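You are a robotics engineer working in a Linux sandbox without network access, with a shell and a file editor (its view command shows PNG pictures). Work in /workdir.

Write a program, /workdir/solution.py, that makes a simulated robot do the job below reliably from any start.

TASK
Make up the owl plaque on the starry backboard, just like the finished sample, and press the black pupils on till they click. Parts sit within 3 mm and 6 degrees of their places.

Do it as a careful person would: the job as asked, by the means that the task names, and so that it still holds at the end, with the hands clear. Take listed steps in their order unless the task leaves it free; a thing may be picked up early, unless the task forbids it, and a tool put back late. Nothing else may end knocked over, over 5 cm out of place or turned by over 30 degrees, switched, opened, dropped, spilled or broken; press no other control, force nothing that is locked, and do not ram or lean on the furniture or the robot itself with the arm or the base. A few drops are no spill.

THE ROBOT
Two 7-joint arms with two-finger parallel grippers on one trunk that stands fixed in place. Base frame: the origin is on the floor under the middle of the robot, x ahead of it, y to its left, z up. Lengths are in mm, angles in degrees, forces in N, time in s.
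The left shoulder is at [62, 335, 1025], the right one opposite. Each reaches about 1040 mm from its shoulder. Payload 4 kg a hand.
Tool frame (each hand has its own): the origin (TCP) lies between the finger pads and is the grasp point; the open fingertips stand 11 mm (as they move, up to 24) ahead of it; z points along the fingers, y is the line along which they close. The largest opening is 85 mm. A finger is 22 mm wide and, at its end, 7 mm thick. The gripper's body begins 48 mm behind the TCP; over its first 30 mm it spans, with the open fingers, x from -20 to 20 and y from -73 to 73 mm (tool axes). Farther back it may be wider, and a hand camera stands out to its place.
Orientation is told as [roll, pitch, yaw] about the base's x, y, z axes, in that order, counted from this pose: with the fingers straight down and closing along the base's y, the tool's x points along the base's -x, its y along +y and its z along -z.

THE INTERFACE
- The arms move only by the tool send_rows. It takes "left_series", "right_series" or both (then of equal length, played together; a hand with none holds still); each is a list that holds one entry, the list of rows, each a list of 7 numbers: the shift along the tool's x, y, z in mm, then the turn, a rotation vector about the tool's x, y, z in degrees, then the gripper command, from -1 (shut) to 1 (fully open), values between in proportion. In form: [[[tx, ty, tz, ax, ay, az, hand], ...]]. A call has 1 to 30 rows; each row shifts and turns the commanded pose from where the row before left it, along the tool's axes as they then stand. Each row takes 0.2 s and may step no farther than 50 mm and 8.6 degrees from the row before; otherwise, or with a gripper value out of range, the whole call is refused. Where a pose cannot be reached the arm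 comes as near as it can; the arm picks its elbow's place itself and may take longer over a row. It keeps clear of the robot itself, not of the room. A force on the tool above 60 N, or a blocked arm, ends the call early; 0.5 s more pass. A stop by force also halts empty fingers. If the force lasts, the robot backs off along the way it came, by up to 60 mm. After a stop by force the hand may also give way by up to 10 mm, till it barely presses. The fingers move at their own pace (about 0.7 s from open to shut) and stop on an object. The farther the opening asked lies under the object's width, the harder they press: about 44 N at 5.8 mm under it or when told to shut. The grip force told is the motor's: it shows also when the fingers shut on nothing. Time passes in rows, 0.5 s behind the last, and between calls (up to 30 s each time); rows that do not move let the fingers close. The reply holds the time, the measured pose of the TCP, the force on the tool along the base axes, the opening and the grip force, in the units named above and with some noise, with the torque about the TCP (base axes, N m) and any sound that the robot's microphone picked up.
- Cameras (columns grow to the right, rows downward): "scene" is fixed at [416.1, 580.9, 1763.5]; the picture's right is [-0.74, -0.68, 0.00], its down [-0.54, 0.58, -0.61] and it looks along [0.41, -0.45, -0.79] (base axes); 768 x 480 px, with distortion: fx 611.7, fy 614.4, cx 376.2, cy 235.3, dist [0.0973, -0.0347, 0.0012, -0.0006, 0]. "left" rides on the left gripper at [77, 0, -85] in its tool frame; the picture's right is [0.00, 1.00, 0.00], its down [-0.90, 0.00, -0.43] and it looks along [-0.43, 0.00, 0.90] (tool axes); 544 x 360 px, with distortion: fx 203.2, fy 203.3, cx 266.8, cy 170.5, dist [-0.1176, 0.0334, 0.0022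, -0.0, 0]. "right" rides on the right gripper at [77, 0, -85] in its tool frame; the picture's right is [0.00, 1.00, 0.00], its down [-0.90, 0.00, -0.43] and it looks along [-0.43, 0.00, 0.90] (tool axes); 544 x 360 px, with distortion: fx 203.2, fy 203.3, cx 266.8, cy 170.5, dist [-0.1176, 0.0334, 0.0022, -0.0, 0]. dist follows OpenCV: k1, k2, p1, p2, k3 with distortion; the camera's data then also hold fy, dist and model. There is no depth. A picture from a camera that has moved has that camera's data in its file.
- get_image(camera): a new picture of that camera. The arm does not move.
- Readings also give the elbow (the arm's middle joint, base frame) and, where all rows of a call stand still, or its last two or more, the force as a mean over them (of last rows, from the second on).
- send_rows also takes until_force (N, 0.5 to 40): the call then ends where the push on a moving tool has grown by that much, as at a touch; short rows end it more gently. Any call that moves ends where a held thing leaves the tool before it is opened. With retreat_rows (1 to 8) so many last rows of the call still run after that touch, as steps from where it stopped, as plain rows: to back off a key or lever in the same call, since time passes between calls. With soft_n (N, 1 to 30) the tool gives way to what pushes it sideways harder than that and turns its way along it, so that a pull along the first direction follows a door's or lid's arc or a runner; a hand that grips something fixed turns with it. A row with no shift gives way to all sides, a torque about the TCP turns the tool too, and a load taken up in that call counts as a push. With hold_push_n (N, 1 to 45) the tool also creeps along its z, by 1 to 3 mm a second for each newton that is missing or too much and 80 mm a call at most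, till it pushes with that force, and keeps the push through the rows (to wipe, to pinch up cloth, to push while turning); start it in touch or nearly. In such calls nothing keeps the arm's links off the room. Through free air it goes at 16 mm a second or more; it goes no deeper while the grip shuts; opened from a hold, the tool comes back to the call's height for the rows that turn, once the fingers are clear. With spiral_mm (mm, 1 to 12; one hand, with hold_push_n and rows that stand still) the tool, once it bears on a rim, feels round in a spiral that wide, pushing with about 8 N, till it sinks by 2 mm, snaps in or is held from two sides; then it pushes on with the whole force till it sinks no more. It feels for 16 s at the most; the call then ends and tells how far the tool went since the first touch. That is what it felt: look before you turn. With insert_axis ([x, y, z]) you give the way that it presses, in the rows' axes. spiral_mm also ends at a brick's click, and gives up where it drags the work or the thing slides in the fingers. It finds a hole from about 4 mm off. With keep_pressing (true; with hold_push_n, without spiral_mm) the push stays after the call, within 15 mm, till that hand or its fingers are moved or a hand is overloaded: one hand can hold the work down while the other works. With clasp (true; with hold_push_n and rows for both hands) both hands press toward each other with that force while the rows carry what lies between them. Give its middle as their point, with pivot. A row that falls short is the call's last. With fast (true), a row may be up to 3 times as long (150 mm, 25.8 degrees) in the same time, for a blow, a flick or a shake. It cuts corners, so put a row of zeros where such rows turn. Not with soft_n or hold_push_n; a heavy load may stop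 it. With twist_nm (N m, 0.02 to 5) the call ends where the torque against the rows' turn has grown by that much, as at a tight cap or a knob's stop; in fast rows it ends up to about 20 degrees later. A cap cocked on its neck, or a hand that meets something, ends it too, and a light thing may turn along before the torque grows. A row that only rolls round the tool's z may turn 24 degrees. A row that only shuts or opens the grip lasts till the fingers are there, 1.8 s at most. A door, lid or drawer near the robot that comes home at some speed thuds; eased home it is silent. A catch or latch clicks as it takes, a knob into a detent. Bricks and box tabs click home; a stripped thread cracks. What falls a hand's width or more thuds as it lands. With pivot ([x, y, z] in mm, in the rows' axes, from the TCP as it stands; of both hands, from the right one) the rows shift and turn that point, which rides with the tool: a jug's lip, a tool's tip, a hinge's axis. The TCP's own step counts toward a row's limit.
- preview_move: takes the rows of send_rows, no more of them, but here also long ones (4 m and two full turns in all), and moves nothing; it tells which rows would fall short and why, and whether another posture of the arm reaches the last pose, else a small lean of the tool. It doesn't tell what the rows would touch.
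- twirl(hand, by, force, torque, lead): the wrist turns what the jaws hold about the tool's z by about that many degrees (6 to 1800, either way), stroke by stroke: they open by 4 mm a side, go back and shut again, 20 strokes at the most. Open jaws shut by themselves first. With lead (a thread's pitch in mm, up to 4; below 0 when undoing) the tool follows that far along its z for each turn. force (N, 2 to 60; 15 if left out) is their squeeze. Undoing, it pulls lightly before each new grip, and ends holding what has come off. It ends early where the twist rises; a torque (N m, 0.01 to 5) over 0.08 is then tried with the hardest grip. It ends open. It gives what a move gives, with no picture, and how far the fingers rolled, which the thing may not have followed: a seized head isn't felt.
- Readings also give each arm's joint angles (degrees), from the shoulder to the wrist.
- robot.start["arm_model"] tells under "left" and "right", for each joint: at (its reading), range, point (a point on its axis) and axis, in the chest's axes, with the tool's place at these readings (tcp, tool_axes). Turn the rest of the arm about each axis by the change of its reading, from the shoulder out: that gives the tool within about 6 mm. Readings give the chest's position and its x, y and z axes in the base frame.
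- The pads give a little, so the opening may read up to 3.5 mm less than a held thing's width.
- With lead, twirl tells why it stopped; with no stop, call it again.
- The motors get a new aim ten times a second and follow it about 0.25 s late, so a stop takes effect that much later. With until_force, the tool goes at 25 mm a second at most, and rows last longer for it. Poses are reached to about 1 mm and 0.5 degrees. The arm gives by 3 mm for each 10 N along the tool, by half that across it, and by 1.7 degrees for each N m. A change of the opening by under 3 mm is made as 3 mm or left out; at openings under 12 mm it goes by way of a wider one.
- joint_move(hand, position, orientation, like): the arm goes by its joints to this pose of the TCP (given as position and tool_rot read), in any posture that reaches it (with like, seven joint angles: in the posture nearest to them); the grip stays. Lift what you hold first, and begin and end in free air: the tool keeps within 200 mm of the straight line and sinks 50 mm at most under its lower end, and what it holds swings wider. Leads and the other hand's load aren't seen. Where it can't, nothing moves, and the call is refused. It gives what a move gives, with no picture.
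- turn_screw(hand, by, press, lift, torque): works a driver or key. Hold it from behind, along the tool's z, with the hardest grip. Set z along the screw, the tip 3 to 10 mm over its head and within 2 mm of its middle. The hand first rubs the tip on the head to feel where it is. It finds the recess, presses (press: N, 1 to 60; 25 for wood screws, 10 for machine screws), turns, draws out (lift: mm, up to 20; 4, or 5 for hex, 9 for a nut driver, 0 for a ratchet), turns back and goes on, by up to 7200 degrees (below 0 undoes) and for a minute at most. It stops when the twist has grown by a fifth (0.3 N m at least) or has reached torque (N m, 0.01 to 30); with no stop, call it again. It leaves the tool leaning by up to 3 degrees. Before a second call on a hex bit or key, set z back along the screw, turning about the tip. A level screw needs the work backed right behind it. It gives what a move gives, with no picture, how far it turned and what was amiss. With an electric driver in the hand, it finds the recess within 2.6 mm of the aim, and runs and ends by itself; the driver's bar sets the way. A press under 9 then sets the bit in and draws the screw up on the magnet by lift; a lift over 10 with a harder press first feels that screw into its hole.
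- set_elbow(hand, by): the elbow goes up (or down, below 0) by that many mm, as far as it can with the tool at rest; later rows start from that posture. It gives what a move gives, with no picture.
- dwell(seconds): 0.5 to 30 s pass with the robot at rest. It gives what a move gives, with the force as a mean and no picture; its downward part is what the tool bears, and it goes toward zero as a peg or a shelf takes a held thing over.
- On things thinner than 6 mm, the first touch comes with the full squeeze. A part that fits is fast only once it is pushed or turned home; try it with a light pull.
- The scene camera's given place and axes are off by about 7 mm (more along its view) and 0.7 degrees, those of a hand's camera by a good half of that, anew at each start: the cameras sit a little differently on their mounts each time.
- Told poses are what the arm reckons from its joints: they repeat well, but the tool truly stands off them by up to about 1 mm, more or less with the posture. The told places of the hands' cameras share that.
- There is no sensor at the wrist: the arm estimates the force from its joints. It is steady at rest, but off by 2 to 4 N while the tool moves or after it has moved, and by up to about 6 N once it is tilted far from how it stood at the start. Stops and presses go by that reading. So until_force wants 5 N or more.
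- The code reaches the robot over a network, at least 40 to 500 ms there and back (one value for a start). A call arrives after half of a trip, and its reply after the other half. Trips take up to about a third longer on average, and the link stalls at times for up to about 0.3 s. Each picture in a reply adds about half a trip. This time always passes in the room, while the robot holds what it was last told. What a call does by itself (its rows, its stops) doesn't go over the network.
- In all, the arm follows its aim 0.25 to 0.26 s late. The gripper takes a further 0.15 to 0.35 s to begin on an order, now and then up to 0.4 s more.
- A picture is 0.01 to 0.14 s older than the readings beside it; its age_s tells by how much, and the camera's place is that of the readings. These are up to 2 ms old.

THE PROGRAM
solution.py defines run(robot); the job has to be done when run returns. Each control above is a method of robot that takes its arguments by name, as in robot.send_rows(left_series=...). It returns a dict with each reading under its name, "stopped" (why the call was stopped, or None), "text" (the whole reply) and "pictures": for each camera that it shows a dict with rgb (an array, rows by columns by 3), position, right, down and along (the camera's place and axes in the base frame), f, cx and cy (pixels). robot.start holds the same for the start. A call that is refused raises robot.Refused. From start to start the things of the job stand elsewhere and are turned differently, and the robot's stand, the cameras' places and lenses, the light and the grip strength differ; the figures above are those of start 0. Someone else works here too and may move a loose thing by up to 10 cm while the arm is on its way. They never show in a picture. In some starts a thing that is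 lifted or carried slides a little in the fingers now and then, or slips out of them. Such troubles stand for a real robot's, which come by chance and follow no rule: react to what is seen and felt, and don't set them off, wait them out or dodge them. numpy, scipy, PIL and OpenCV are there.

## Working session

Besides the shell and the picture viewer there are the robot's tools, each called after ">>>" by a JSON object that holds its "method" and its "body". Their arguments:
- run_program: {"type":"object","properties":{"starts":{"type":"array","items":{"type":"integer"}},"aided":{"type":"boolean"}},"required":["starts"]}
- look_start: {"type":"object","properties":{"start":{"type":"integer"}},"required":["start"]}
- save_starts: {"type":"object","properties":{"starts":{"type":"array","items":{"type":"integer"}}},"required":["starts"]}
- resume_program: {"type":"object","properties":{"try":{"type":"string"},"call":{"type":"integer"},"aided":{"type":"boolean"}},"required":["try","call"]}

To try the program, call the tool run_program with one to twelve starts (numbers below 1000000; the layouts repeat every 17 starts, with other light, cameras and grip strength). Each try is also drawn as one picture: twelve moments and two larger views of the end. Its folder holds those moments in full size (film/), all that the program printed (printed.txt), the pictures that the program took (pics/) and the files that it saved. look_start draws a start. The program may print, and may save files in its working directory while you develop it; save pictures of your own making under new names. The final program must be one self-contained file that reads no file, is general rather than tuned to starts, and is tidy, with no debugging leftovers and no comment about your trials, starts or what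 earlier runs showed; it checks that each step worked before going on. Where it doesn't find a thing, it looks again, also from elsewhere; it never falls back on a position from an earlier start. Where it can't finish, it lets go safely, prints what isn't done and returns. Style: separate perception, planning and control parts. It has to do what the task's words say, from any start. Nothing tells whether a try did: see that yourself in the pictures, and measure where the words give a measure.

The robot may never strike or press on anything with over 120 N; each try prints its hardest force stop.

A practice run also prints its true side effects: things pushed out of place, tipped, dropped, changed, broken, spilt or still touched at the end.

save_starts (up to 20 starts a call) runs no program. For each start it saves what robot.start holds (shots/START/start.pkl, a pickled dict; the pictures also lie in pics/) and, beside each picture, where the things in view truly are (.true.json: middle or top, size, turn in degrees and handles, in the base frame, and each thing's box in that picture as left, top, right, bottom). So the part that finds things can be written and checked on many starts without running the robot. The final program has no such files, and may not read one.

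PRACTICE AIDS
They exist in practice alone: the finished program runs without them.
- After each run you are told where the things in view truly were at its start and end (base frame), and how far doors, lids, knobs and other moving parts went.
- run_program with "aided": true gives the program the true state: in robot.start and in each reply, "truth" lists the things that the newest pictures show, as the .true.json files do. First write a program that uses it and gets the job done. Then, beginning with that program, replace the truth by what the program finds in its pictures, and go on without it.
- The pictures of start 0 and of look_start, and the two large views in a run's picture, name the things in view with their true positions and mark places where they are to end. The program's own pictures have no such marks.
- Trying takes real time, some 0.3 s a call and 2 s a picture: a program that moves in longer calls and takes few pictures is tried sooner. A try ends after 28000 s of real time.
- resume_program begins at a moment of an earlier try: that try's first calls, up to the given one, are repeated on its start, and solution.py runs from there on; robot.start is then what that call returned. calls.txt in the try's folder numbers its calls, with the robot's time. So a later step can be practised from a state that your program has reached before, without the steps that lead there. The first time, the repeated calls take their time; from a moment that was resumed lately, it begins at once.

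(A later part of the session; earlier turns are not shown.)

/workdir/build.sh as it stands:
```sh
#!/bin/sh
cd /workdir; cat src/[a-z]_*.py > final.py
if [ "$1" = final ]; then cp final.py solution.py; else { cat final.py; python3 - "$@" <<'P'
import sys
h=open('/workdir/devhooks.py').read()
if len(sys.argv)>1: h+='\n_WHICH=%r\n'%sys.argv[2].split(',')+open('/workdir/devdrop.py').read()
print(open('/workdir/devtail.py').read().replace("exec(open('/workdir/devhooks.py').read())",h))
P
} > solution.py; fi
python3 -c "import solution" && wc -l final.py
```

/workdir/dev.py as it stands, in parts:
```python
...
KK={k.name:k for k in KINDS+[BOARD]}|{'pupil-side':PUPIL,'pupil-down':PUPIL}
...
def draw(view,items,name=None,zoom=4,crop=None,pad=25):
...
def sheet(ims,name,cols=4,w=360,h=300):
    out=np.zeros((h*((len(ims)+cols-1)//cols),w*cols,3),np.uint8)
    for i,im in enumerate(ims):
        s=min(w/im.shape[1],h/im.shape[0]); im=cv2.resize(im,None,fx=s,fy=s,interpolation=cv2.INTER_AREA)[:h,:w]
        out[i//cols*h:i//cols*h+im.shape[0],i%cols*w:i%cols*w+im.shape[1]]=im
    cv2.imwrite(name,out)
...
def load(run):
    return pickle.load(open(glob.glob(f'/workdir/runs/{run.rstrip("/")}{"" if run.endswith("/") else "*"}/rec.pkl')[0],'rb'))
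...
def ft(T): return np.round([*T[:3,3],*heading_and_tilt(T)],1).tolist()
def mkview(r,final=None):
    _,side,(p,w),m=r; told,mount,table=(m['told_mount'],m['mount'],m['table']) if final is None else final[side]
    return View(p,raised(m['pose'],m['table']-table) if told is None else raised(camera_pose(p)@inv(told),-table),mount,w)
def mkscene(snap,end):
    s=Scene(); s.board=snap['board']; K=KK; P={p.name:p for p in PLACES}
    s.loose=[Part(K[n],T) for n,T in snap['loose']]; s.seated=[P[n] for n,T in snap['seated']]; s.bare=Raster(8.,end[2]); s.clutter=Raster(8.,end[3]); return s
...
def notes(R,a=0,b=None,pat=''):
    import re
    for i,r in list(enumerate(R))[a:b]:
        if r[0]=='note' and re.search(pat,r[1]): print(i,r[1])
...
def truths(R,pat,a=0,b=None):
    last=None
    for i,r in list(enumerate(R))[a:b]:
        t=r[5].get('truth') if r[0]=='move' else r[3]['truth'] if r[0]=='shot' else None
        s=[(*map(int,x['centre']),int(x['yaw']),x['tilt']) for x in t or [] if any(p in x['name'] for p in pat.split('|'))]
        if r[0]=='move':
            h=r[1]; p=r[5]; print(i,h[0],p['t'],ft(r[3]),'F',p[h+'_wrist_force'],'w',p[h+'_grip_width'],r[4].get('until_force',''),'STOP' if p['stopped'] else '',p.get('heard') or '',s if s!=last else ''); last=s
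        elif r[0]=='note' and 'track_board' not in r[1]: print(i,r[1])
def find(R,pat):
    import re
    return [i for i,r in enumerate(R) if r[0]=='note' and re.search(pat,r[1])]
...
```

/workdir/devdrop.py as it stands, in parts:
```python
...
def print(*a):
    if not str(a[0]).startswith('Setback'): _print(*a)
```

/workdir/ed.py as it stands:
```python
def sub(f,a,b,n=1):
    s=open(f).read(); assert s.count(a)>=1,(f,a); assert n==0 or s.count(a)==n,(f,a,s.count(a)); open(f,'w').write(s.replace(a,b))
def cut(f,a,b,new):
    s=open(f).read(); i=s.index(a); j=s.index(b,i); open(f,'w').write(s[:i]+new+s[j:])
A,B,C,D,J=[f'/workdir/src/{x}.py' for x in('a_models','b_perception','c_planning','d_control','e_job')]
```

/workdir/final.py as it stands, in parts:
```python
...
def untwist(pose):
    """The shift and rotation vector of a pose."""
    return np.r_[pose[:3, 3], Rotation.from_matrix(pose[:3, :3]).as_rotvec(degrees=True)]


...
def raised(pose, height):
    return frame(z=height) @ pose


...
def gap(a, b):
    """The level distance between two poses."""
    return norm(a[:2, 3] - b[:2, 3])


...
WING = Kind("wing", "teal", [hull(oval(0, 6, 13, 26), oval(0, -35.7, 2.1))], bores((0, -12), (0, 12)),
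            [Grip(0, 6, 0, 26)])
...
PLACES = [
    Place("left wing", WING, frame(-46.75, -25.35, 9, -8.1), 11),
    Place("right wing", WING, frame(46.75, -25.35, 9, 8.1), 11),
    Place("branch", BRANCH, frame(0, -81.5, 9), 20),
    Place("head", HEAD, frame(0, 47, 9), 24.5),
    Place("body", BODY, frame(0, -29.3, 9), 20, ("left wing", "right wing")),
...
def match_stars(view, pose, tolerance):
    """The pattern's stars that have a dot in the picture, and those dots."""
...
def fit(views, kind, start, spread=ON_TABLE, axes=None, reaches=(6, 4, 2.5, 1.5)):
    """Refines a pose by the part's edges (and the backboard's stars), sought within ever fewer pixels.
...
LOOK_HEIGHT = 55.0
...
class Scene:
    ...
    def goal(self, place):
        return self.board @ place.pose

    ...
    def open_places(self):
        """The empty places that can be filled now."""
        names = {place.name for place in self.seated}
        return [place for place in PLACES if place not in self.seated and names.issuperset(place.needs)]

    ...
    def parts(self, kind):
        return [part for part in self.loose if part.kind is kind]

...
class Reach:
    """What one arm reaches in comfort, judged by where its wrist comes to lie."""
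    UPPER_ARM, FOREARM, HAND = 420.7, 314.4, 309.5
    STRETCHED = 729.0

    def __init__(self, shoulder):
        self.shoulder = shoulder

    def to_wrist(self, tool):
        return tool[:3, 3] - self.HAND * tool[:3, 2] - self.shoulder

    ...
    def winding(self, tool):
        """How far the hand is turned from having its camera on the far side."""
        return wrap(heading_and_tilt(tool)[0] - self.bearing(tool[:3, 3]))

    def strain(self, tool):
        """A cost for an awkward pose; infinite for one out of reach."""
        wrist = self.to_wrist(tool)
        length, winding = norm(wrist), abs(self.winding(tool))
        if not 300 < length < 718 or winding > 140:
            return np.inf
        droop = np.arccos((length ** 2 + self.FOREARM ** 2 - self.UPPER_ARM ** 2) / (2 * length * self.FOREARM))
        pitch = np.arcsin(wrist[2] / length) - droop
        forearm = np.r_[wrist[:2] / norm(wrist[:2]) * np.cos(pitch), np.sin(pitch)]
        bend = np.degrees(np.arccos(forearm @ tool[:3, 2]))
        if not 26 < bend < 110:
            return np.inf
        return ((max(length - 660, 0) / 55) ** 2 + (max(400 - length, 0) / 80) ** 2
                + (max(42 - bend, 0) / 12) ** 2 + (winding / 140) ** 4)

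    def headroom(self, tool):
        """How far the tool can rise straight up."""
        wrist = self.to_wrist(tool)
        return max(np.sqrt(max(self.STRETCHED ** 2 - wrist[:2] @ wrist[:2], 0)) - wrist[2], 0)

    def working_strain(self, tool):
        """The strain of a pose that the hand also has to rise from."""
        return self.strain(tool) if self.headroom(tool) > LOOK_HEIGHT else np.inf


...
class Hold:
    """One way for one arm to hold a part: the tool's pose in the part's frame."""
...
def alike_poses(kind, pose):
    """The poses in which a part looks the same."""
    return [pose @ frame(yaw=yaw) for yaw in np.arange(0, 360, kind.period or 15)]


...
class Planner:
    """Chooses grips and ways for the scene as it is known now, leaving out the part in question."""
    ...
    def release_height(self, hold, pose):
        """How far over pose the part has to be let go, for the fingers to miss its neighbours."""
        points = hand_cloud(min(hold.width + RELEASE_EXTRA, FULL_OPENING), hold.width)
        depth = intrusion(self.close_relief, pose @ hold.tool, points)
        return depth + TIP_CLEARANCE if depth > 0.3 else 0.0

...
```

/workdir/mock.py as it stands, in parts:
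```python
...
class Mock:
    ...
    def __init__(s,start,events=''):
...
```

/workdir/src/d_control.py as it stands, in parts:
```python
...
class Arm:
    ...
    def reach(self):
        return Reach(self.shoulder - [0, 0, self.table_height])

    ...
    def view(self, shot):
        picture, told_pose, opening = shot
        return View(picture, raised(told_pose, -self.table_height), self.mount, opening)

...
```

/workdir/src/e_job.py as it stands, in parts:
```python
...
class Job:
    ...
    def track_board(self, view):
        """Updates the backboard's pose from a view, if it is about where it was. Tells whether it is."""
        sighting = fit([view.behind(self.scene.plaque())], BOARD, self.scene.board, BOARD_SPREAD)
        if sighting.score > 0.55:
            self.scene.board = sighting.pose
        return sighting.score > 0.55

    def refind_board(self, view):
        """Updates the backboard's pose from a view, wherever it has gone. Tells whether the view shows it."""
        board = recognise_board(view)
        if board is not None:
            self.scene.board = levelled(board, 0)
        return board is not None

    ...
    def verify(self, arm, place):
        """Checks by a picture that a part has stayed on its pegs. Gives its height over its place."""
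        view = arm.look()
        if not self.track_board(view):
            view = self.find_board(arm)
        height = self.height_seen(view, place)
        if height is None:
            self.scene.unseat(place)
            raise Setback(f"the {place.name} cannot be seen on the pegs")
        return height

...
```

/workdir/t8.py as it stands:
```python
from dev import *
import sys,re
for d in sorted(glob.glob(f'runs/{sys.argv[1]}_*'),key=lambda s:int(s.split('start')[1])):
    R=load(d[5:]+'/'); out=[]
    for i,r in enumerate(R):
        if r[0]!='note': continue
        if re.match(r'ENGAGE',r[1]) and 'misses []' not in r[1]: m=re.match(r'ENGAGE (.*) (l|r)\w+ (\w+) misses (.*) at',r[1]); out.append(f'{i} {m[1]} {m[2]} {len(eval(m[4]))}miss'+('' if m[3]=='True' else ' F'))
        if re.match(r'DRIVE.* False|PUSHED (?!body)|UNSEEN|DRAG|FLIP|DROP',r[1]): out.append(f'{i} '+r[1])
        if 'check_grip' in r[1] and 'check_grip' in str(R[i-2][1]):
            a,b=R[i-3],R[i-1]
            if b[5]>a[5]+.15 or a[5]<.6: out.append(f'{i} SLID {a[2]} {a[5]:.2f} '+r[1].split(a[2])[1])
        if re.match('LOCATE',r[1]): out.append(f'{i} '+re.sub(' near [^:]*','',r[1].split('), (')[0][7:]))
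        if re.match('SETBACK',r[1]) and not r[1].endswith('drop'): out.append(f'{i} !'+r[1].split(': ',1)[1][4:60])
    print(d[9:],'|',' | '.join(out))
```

```bash
cd /workdir; python3 t8.py 030 | cut -c1-700; python3 - <<'E' | cut -c1-200
from dev import *
print([[round(float(e[h][2]),1) for h in e] for d in sorted(glob.glob('runs/030_*')) for e in [[r for r in load(d[5:]+'/') if r[0]=='end'][0][4]]])
R=load('030_start324/'); i=find(R,'cannot be seated')[0]; truths(R,'beak',i-16,i+1); notes(R,i-30,i+40,'PLAN')
R=load('030_start325/'); i=find(R,'met something')[0]; truths(R,'eye',i-9,i+1)
R=load('030_start326/'); i=find(R,'has slid')[0]; truths(R,'pupil',i-12,i+6)
E
```

```text
start29 | 78 SLID wing 0.43  0.96 d=[-2.23, -0.05, -0.18, 0.09, 7.47, 0.82] | 108 PUSHED left wing | 302 !heart slipped out of the fingers | 312 heart: [([589.8, 427.8, -0.1, -79.1], 0, 0.98 | 356 !beak slipped out of the fingers | 368 beak: [([605.1, -31.2, 0.1, -52.5], 0, 1.0
start308 | 3 FLIP untangled | 341 DRIVE beak False at [0.1, 0.1, 13.9] 
start310 | 424 !grip on the pupil is 0 mm wide | 436 pupil: [([532.8, -0.4, -0.6, 3.1], 0, 0.99 | 445 pupil: [([532.7, -0.6, -0.2, 2.3], 0, 0.94
start319 | 177 PUSHED branch | 190 !head slipped out of the fingers | 204 head: [([543.5, -97.1, 18.0, 177.8], 26, 0.95 | 229 head: [([540.1, -393.6, -1.0, 172.5], 0, 0.95 | 230 FLIP done | 235 UNSEEN left wing | 236 UNSEEN branch | 241 UNSEEN left wing | 246 UNSEEN left wing | 430 beak l 1miss
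start322 | 
start323 | 382 !eye disc slipped out of the fingers | 392 eye disc: [([714.0, -404.8, -0.4, 0.5], 0, 1.0
start324 | 95 !wing is not where it was seen | 104 wing: [([715.7, -133.9, -0.4, -110.9], 0, 1.0 | 113 wing: [([715.7, -133.9, -0.5, -111.0], 0, 1.0 | 135 wing: [([611.2, -114.1, -0.6, -156.5], 0, 1.0 | 136 FLIP done | 359 !beak cannot be seated with this grip | 374 beak: [([706.2, -87.8, 0.0, -60.8], 0, 1.0
start325 | 212 PUSHED head | 406 !fingers met something over the eye disc | 416 eye disc: [([615.3, -348.7, -0.1, 0.6], 0, 1.0
start326 | 416 SLID pupil 0.30  0.00 d=[-8.94, -0.02, 3.11, -0.01, -2.62, 0.03] | 417 !pupil has slid in the fingers | 430 pupil: [([587.8, -303.1, -0.0, -1.1], 0, 0.98
start327 | 
[[759.8, 759.5], [759.9, 759.8], [759.5, 759.4], [759.7, 759.8], [759.6, 759.2], [759.5, 759.7], [760.2, 760.7], [759.6, 759.7], [759.7, 759.5], [759.4, 759.8]]
343 l 491.0 [668.3, 36.4, 99.0, -30.7, 8.4] F [0.4, 0.6, -0.1] w 85.2    [(716, -102, 764, 48, 0)]
347 SEATED heart -0.6
348 PLAN beak right at [714.1, -101.0, 0.0, 47.6] w16 head/tilt [109.0, 16.0] cost 4.0 stop None
349 l 496.6 [379.9, 479.2, 290.0, 0.1, 0.2] F [-0.8, 1.5, 0.6] w 85.2    
350 r 501.8 [715.3, -105.8, 82.7, 109.3, 15.9] F [0.5, 0.3, 0.4] w 85.2    
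352 PLAN beak right at [714.4, -100.7, 0.0, 47.6] w16 head/tilt [109.0, 16.0] cost 3.0 stop None
353 r 504.6 [715.2, -105.9, 45.4, 108.9, 15.8] F [1.5, 0.9, 1.8] w 32.8    
354 r 506.6 [715.7, -105.5, 28.4, 108.8, 15.8] F [1.0, -0.1, 2.1] w 32.8 6.0   
355 r 508.4 [715.6, -105.4, 28.0, 108.8, 15.9] F [0.8, 0.0, 2.2] w 16.0    [(716, -102, 765, 48, 0)]
358   fit see_grip beak 0.88 d=[-0.14, -0.21, -0.02, -0.0, -0.0, 0.74]
359 SETBACK in seat: the beak cannot be seated with this grip
348 PLAN beak right at [714.1, -101.0, 0.0, 47.6] w16 head/tilt [109.0, 16.0] cost 4.0 stop None
352 PLAN beak right at [714.4, -100.7, 0.0, 47.6] w16 head/tilt [109.0, 16.0] cost 3.0 stop None
375 PLAN beak right at [706.2, -87.8, 0.0, -60.8] w16 head/tilt [58.0, 16.0] cost 1.8 stop None
378 PLAN beak right at [706.2, -87.7, 0.0, -58.8] w16 head/tilt [60.0, 16.0] cost 1.1 stop None
397 SEATED left eye disc -0.1
398 PLAN right eye disc right at [579.8, -385.4, 0.0, -0.1] w38 head/tilt [-15.0, 0.0] cost 1.0 stop None
399 l 487.4 [378.8, 479.4, 290.0, 0.4, -0.0] F [0.8, 0.0, -0.5] w 85.2    [(563, -1, 782, -129, 0), (579, -385, 764, 159, 0)]
400 r 490.7 [580.4, -385.5, 79.3, -15.0, 0.0] F [0.5, 0.4, 1.4] w 85.2    
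402 PLAN right eye disc right at [579.3, -385.1, 0.0, 0.3] w38 head/tilt [-15.0, 0.0] cost 0.0 stop None
403 r 493.0 [578.6, -385.3, 41.9, -15.0, 0.0] F [2.0, 0.1, 1.7] w 54.4    [(563, -1, 782, -129, 0), (615, -349, 764, 154, 0)]
404 r 494.1 [579.7, -385.5, 41.9, -14.5, 0.0] F [-0.5, 1.6, 0.7] w 54.4    
405 r 496.4 [579.6, -385.1, 29.3, -14.5, 0.0] F [1.7, -0.2, 1.2] w 54.4 6.0 STOP  
406 SETBACK in pick: the fingers met something over the eye disc
405 r 449.9 [584.7, -434.7, 43.9, -66.0, -0.1] F [-0.9, -0.1, 1.4] w 34.0    [(648, 392, 766, 172, 0), (585, -435, 766, -82, 0)]
406 r 451.9 [585.9, -435.1, 26.0, -66.0, -0.1] F [-0.7, 1.1, -0.4] w 34.0 6.0   
407 r 453.1 [585.8, -435.1, 26.0, -66.0, -0.1] F [-0.7, 1.2, -0.3] w 17.5    [(648, 392, 766, 172, 0), (586, -434, 766, -82, 1)]
410   fit see_grip pupil 1.00 d=[-0.28, 0.15, 0.14, -0.0, 0.01, -0.13]
411 r 458.2 [520.0, -70.1, 64.3, 30.1, 0.1] F [-2.2, -0.2, -0.9] w 15.2    [(648, 392, 766, 172, 0), (520, -70, 859, -2, 1)]
414   fit check_grip pupil 0.30 d=[0.64, 0.01, 0.14, 0.0, -0.07, -0.0]
416   fit check_grip pupil 0.00 d=[-8.94, -0.02, 3.11, -0.01, -2.62, 0.03]
417 SETBACK in seat: the pupil has slid in the fingers
418 r 459.6 [519.5, -70.6, 84.5, 30.0, 0.1] F [-2.0, 0.5, -0.6] w 15.2    [(648, 392, 766, 172, 0), (520, -70, 879, -2, 1)]
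419 r 463.4 [586.8, -303.7, 43.3, 15.3, -0.1] F [-0.5, 0.7, -0.9] w 15.2    [(648, 392, 766, 172, 0), (587, -304, 838, -16, 1)]
420 r 466.5 [586.7, -304.2, 23.2, 15.3, -0.2] F [-1.3, 0.6, 1.3] w 15.2 6.0 STOP  [(648, 392, 766, 172, 0), (587, -304, 818, -16, 1)]
421 r 468.4 [587.0, -303.6, 24.4, 15.3, 0.0] F [-0.7, 2.4, 3.7] w 22.8    [(648, 392, 766, 172, 0), (588, -303, 766, -10, 0)]
422 r 469.8 [586.9, -304.1, 43.4, 15.3, 0.0] F [-1.2, 2.4, 0.3] w 22.8    
```

```bash
cd /workdir; python3 - <<'E' | cut -c1-210
from dev import *
R=load('030_start319/'); truths(R,'backboard|head',184,256)
E
```

```text
184 r 280.1 [556.1, -190.9, 39.4, 98.9, 0.3] F [0.9, 0.2, -2.3] w 72.8    [(545, -26, 777, 171, 0), (563, -189, 770, -82, 0)]
185 r 282.2 [556.4, -190.2, 21.3, 98.9, 0.3] F [0.9, -0.6, -0.7] w 72.8 6.0   
186 r 284.3 [556.1, -190.2, 21.1, 98.9, 0.3] F [1.3, -1.0, -0.8] w 57.3    [(545, -26, 777, 171, 0), (563, -188, 770, -81, 0)]
189   fit see_grip head 0.99 d=[0.27, -0.37, 0.2, -0.06, 0.0, 0.0]
190 SETBACK in seat: the head slipped out of the fingers
191 r 291.1 [539.9, -71.4, 62.9, -4.8, 0.5] F [0.9, -0.5, -0.7] w 21.6    [(549, -16, 777, 170, 0), (543, -99, 790, 179, 22)]
192 r 292.6 [540.7, -70.9, 82.9, -4.8, 0.5] F [1.2, -0.6, -2.2] w 21.6    [(549, -16, 777, 170, 0), (543, -103, 787, 178, 25)]
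193 r 294.4 [540.3, -71.3, 117.7, -4.8, 0.5] F [1.4, -0.8, -1.8] w 85.3    
194 r 297.4 [512.4, -42.3, 109.9, -51.8, 0.2] F [1.6, -1.5, -2.1] w 85.3    
196 r 301.7 [499.4, -98.5, 129.5, 28.1, 0.0] F [1.2, 0.3, -2.4] w 85.3    
198 r 306.1 [553.8, -119.7, 109.8, 108.1, -0.0] F [0.5, -0.2, -0.7] w 85.3    
204 LOCATE head near [539.7, -77.3, 0.0, 175.2]: [([543.5, -97.1, 18.0, 177.8], 26, 0.95), ([543.5, -97.0, 18.0, 177.8], 26, 0.95)]
205 PLAN head right at [543.5, -97.1, 18.0, 177.8] w57 head/tilt [-1.0, -11.0] cost 5.1 stop RESCUE
206 r 315.1 [546.1, -104.4, 100.7, -0.4, -11.0] F [-0.5, 0.1, -0.5] w 85.3    
209   fit notice head 0.87 d=[-0.4, 0.24, -0.01, -0.07, -0.19, -0.1]
210 PLAN head right at [543.1, -96.8, 18.0, 177.7] w57 head/tilt [-1.0, -11.0] cost 4.4 stop RESCUE
211 r 317.9 [544.6, -104.2, 61.9, -1.0, -11.1] F [0.6, -0.3, 0.1] w 67.2    
212 r 319.1 [545.2, -102.9, 62.8, -0.3, -10.8] F [0.7, -0.2, -0.4] w 67.2    
213 r 320.2 [545.4, -104.1, 64.1, -0.3, -10.8] F [0.9, 0.1, -0.6] w 67.2    
214 r 322.4 [545.1, -104.0, 44.3, -0.4, -10.9] F [1.3, -0.7, 0.3] w 67.2 6.0   
215 r 323.5 [545.2, -104.3, 45.3, -0.9, -10.7] F [1.5, -0.8, -0.5] w 67.2    
216 r 325.4 [545.2, -104.3, 45.5, -0.7, -10.4] F [1.6, -0.4, 0.1] w 56.8    [(549, -16, 777, 170, 0), (543, -103, 787, 177, 25)]
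217 r 329.8 [537.8, -387.7, 67.2, -7.6, -0.3] F [0.3, -0.1, -0.8] w 56.8    [(549, -16, 777, 170, 0), (538, -395, 808, 172, 18)]
218 r 331.2 [544.2, -388.5, 49.4, -7.6, -15.9] F [1.0, -0.9, 0.0] w 56.8    [(549, -16, 777, 170, 0), (539, -395, 790, 172, 3)]
219 r 333.6 [544.6, -388.8, 29.9, -7.7, -15.9] F [-0.2, -0.8, 0.2] w 56.8 6.0   [(549, -16, 777, 170, 0), (540, -395, 771, 172, 1)]
220 r 334.9 [544.6, -388.8, 29.8, -7.7, -15.9] F [-0.2, -0.8, -0.4] w 64.0    [(549, -16, 777, 170, 0), (540, -395, 770, 172, 0)]
221 r 336.9 [549.9, -389.4, 52.6, -7.7, -15.8] F [0.5, -0.6, -1.8] w 64.0    
222 r 338.8 [536.3, -388.0, 92.4, -7.9, -0.0] F [1.5, -0.9, -1.3] w 64.0    
223 r 343.2 [537.7, -348.5, 110.1, -86.8, 0.3] F [1.7, -1.4, -2.3] w 85.3    
225 r 347.5 [495.5, -389.0, 129.4, -7.0, -0.4] F [1.4, 0.0, -1.6] w 84.8    
227 r 351.8 [526.5, -436.0, 110.1, 73.0, 0.0] F [0.0, -0.1, -1.1] w 84.8    
229 LOCATE head near [539.6, -393.6, 2.2, 172.5]: [([540.1, -393.6, -1.0, 172.5], 0, 0.95), ([540.1, -393.6, -0.9, 172.4], 0, 0.95)]
230 FLIP done
231 r 359.2 [508.1, -51.0, 130.8, 32.4, 0.0] F [1.1, -1.4, -1.4] w 84.8    
235 UNSEEN left wing
236 UNSEEN branch
237 r 363.8 [517.2, 7.1, 109.8, -47.6, -0.3] F [0.5, -1.4, -1.5] w 84.8    
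241 UNSEEN left wing
242 r 368.2 [509.6, -50.4, 70.5, 32.3, 0.1] F [2.0, -0.9, -1.0] w 84.8    
246 UNSEEN left wing
247 r 372.6 [564.5, -68.6, 110.7, 112.4, 0.4] F [-0.3, -0.2, -1.9] w 84.8    
251 PLAN head right at [540.1, -393.6, 0.0, 172.5] w57 head/tilt [-8.0, 0.0] cost 0.8 stop None
252 r 378.1 [540.4, -387.6, 77.0, -7.8, -0.2] F [2.0, 0.7, -0.9] w 85.3    
254 PLAN head right at [539.7, -393.8, 0.0, 172.4] w57 head/tilt [-8.0, 0.0] cost 0.1 stop None
255 r 380.7 [539.8, -388.7, 39.1, -7.4, 0.0] F [0.0, 0.8, 0.3] w 72.8    
```

```bash
cd /workdir; python3 - <<'E' | cut -c1-210
from dev import *
R=load('030_start319/'); ims=[]; P={p.name:p for p in PLACES}
last=None
for i,r in enumerate(R[:190]):
    t=r[5].get('truth') if r[0]=='move' else None
    b=[x['centre'] for x in t or [] if 'backboard' in x['name']]
    if b and (last is None or norm(np.subtract(b[0],last))>3): print(i,r[1],ft(r[3]),b[0]); last=b[0]
for i in range(231,250):
    if R[i][0]=='shot':
        v=mkview(R[i]); f=R[i+1]; B=f[4]; g=B@P['left wing'].pose
        s=[fit([v],WING.plugged,raised(g,h),(0.4,0.4,4,1.5,1.5,2)) for h in (0,6)]
        print(i,'board',round(f[5],2),[(round(x.score,2),untwist(inv(g)@x.pose).round(1).tolist()) for x in s])
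        im=draw(v,[(WING.plugged,s[0].pose)],zoom=5,pad=30); ims.append(im)
sheet(ims,'v/a.png',cols=4,w=330,h=300)
E
```

```text
0 left [523.8, 142.9, 280.1, -180.0, 0.0] [540.0, 30.0, 777.0]
29 right [658.6, -41.2, 68.5, 26.0, -0.3] [545.0, -26.0, 777.0]
232 board 0.5 [(np.float64(0.29), [0.3, -0.4, -1.0, 0.4, 0.9, -5.1]), (np.float64(0.42), [1.9, -1.2, 16.4, -0.1, 3.6, 1.0])]
238 board 0.69 [(np.float64(0.65), [1.6, -0.7, 13.8, -1.5, 2.8, 0.0]), (np.float64(0.65), [1.7, -0.6, 14.3, -1.3, 2.9, -0.0])]
243 board 0.52 [(np.float64(0.44), [0.4, -1.0, -0.3, 0.2, 1.5, -11.1]), (np.float64(0.49), [0.7, -1.0, 1.1, 0.0, 1.8, -10.7])]
248 board 0.26 [(np.float64(0.42), [0.2, -0.9, 2.9, -0.4, 0.6, -4.3]), (np.float64(0.41), [0.2, -0.9, 3.5, -0.6, 0.5, -4.0])]
```

View /workdir/v/a.png

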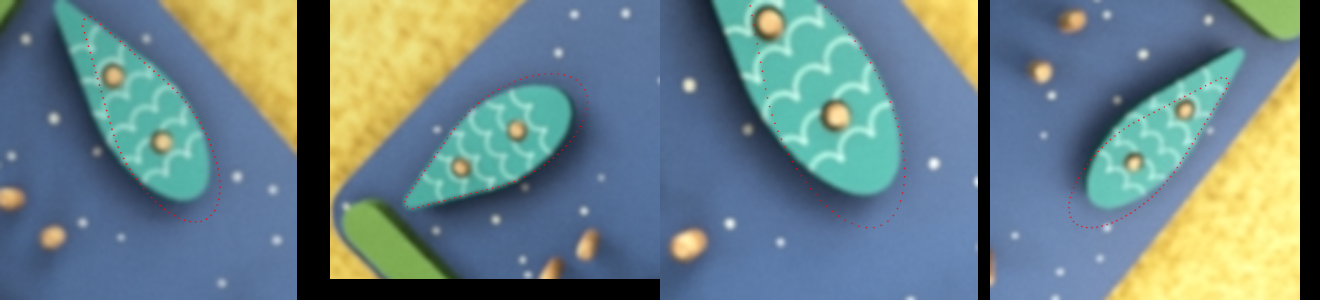

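```bash
cd /workdir; cat > t31.py <<'E'
from dev import *
out=[]
for d in sorted(glob.glob('runs/02[5-9]_*')+glob.glob('runs/03*')):
    if not glob.glob(d+'/rec.pkl'): continue
    R=load(d[5:]+'/')
    for i,r in enumerate(R):
        if r[0]=='shot': shot=r
        if r[0]=='fit' and r[1]=='track_board':
            v=mkview(shot); n=len(v.stars); m=len(match_stars(v,r[4],1.5)[0])
            out.append((d[5:],i,shot[3]['by'][1],round(float(r[5]),2),n,m,len(shot[3]['scene']['seated'])))
pickle.dump(out,open('v/tb.pkl','wb'))
E
time python3 t31.py; python3 - <<'E'
import pickle,numpy as np,collections
o=pickle.load(open('/workdir/v/tb.pkl','rb')); print(len(o))
print('score pct',np.percentile([x[3] for x in o],[1,2,5,10,50]))
print('dots',sorted(collections.Counter(min(x[4],12) for x in o).items()))
for x in o:
    if x[3]<0.72 or x[5]<0.7*x[4]: print(x)
E
```

```text
1241
score pct [0.704 0.81  0.88  0.9   0.95 ]
dots [(0, 12), (1, 3), (2, 23), (3, 24), (4, 53), (5, 204), (6, 263), (7, 189), (8, 57), (9, 33), (10, 8), (11, 20), (12, 352)]
('027_start302', 181, 'line_up', 0.69, 13, 13, 3)
('028_start309', 256, 'line_up', 0.49, 0, 0, 5)
('029_start316', 272, 'tour', 0.0, 0, 0, 3)
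('029_start320', 208, 'line_up', 0.69, 12, 12, 3)
('030_start319', 200, 'tour', 0.09, 17, 2, 3)
('030_start319', 202, 'tour', 0.55, 17, 0, 3)
('030_start319', 233, 'tour', 0.5, 29, 1, 3)
('030_start319', 239, 'tour', 0.69, 24, 1, 3)
('030_start319', 244, 'tour', 0.52, 28, 1, 3)
('030_start319', 249, 'tour', 0.26, 28, 1, 3)
('030_start319', 268, 'line_up', 0.1, 13, 1, 3)
('030_start319', 279, 'line_up', 0.71, 14, 14, 3)
('030_start324', 372, 'tour', 0.7, 5, 5, 7)
('030_start326', 252, 'line_up', 0.67, 0, 0, 5)
real	0m56.466s
user	0m54.480s
sys	0m2.030s
```

```bash
cd /workdir; python3 - <<'E'
from ed import *
sub(J,'''        if sighting.score > 0.55:
            self.scene.board = sighting.pose
        return sighting.score > 0.55
''','''        stars, _ = match_stars(view, sighting.pose, 1.5)
        fits = sighting.score > 0.55 and len(stars) >= len(view.stars) / 2 - 1
        if fits:
            self.scene.board = sighting.pose
        return fits
''')
sub(J,'''            self.track_board(view)
            unseen =''','''            if not self.track_board(view):
                self.refind_board(view)
            unseen =''')
E
./build.sh; python3 - <<'E' | cut -c1-210
from dev import *
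for run in ('030_start324/','027_start302/'):
  R=load(run); i=find(R,'cannot be seated')[0]; end=[r for r in R if r[0]=='end'][0]
  shot=[r for r in R[:i] if r[0]=='shot'][-1]; f=[r for r in R[:i] if r[0]=='fit' and r[1]=='see_grip'][-1]; v=mkview(shot)
  sc=mkscene(shot[3]['scene'],end); k=KK[f[2]]; part=min(sc.parts(k),key=lambda p:gap(p.pose,f[4]))
  reach={s:Reach(np.array([62,335*o,1025-760.])) for s,o in (('left',1),('right',-1))}
  pl=Planner(sc,reach,part); place=[p for p in sc.open_places() if p.kind is k][0]
  hold=Hold(shot[1],v.opening,inv(f[4])@v.tool,0)
  for pose in alike_poses(k,sc.goal(place))[:1]:
    t=pose@hold.tool; r=reach[shot[1]]; print(run,place.name,'len',norm(r.to_wrist(t)),'wind',r.winding(t),'head',r.headroom(t),'strain',r.strain(t),'rel',pl.release_height(hold,pose),place.peg_length, ft(t))
E
```

```text
2151 final.py
030_start324/ beak len 714.7508610225929 wind -59.02294792368954 head 84.57323600319486 strain 1.0225525069738903 rel 0.0 11 [714.7, 34.7, 46.5, -29.5, 15.8]
027_start302/ right pupil len 447.6797117519601 wind -142.24689723483934 head 455.03128875907305 strain inf rel 0.0 6.5 [486.7, -309.3, 91.7, -138.8, 0.3]
```

```bash
cd /workdir; python3 - <<'E'
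from ed import *
sub(C,'''    """What one arm reaches in comfort, judged by where its wrist comes to lie."""''','''    """What one arm reaches in comfort, judged by where its wrist comes to lie. slack widens the limits."""''')
sub(C,'''    def __init__(self, shoulder):
        self.shoulder = shoulder
''','''    def __init__(self, shoulder, slack=0.0):
        self.shoulder, self.slack = shoulder, slack
''')
sub(C,'''if not 300 < length < 718 or winding > 140:''','''if not 300 - self.slack < length < 718 + self.slack or winding > 140 + self.slack:''')
sub(C,'''if not 26 < bend < 110:''','''if not 26 - self.slack < bend < 110 + self.slack:''')
sub(C,'''self.headroom(tool) > LOOK_HEIGHT else''','''self.headroom(tool) > LOOK_HEIGHT - 3 * self.slack else''')
sub(D,'''        return Reach(self.shoulder - [0, 0, self.table_height])''','''        """A part never sits in the fingers quite as planned, so a loaded arm has some slack."""
        return Reach(self.shoulder - [0, 0, self.table_height], 3.0 if self.load else 0.0)''')
E
./build.sh; python3 mock.py 5 slip1,move2,slide4,onboard6,board9,onboard11 2>&1 | tail -22 | cut -c1-160
```

```text
2152 final.py
13 things
  MOCK drop wing [587.  368.6   8.1] -158 lean 15
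Setback: the wing slipped out of the fingers.
  MOCK move wing
Setback: the fingers met something over the wing.
  MOCK slide wing
  MOCK drop head [612.3 -12.5  20.8] -58 lean 24
Setback: the head slipped out of the fingers.
  MOCK board
  MOCK drop heart [515.1  45.9  27.8] -59 lean 14
Setback: the heart slipped out of the fingers.
The owl plaque is complete.
cpu 61 s, sim 435 s, 109 pictures
```

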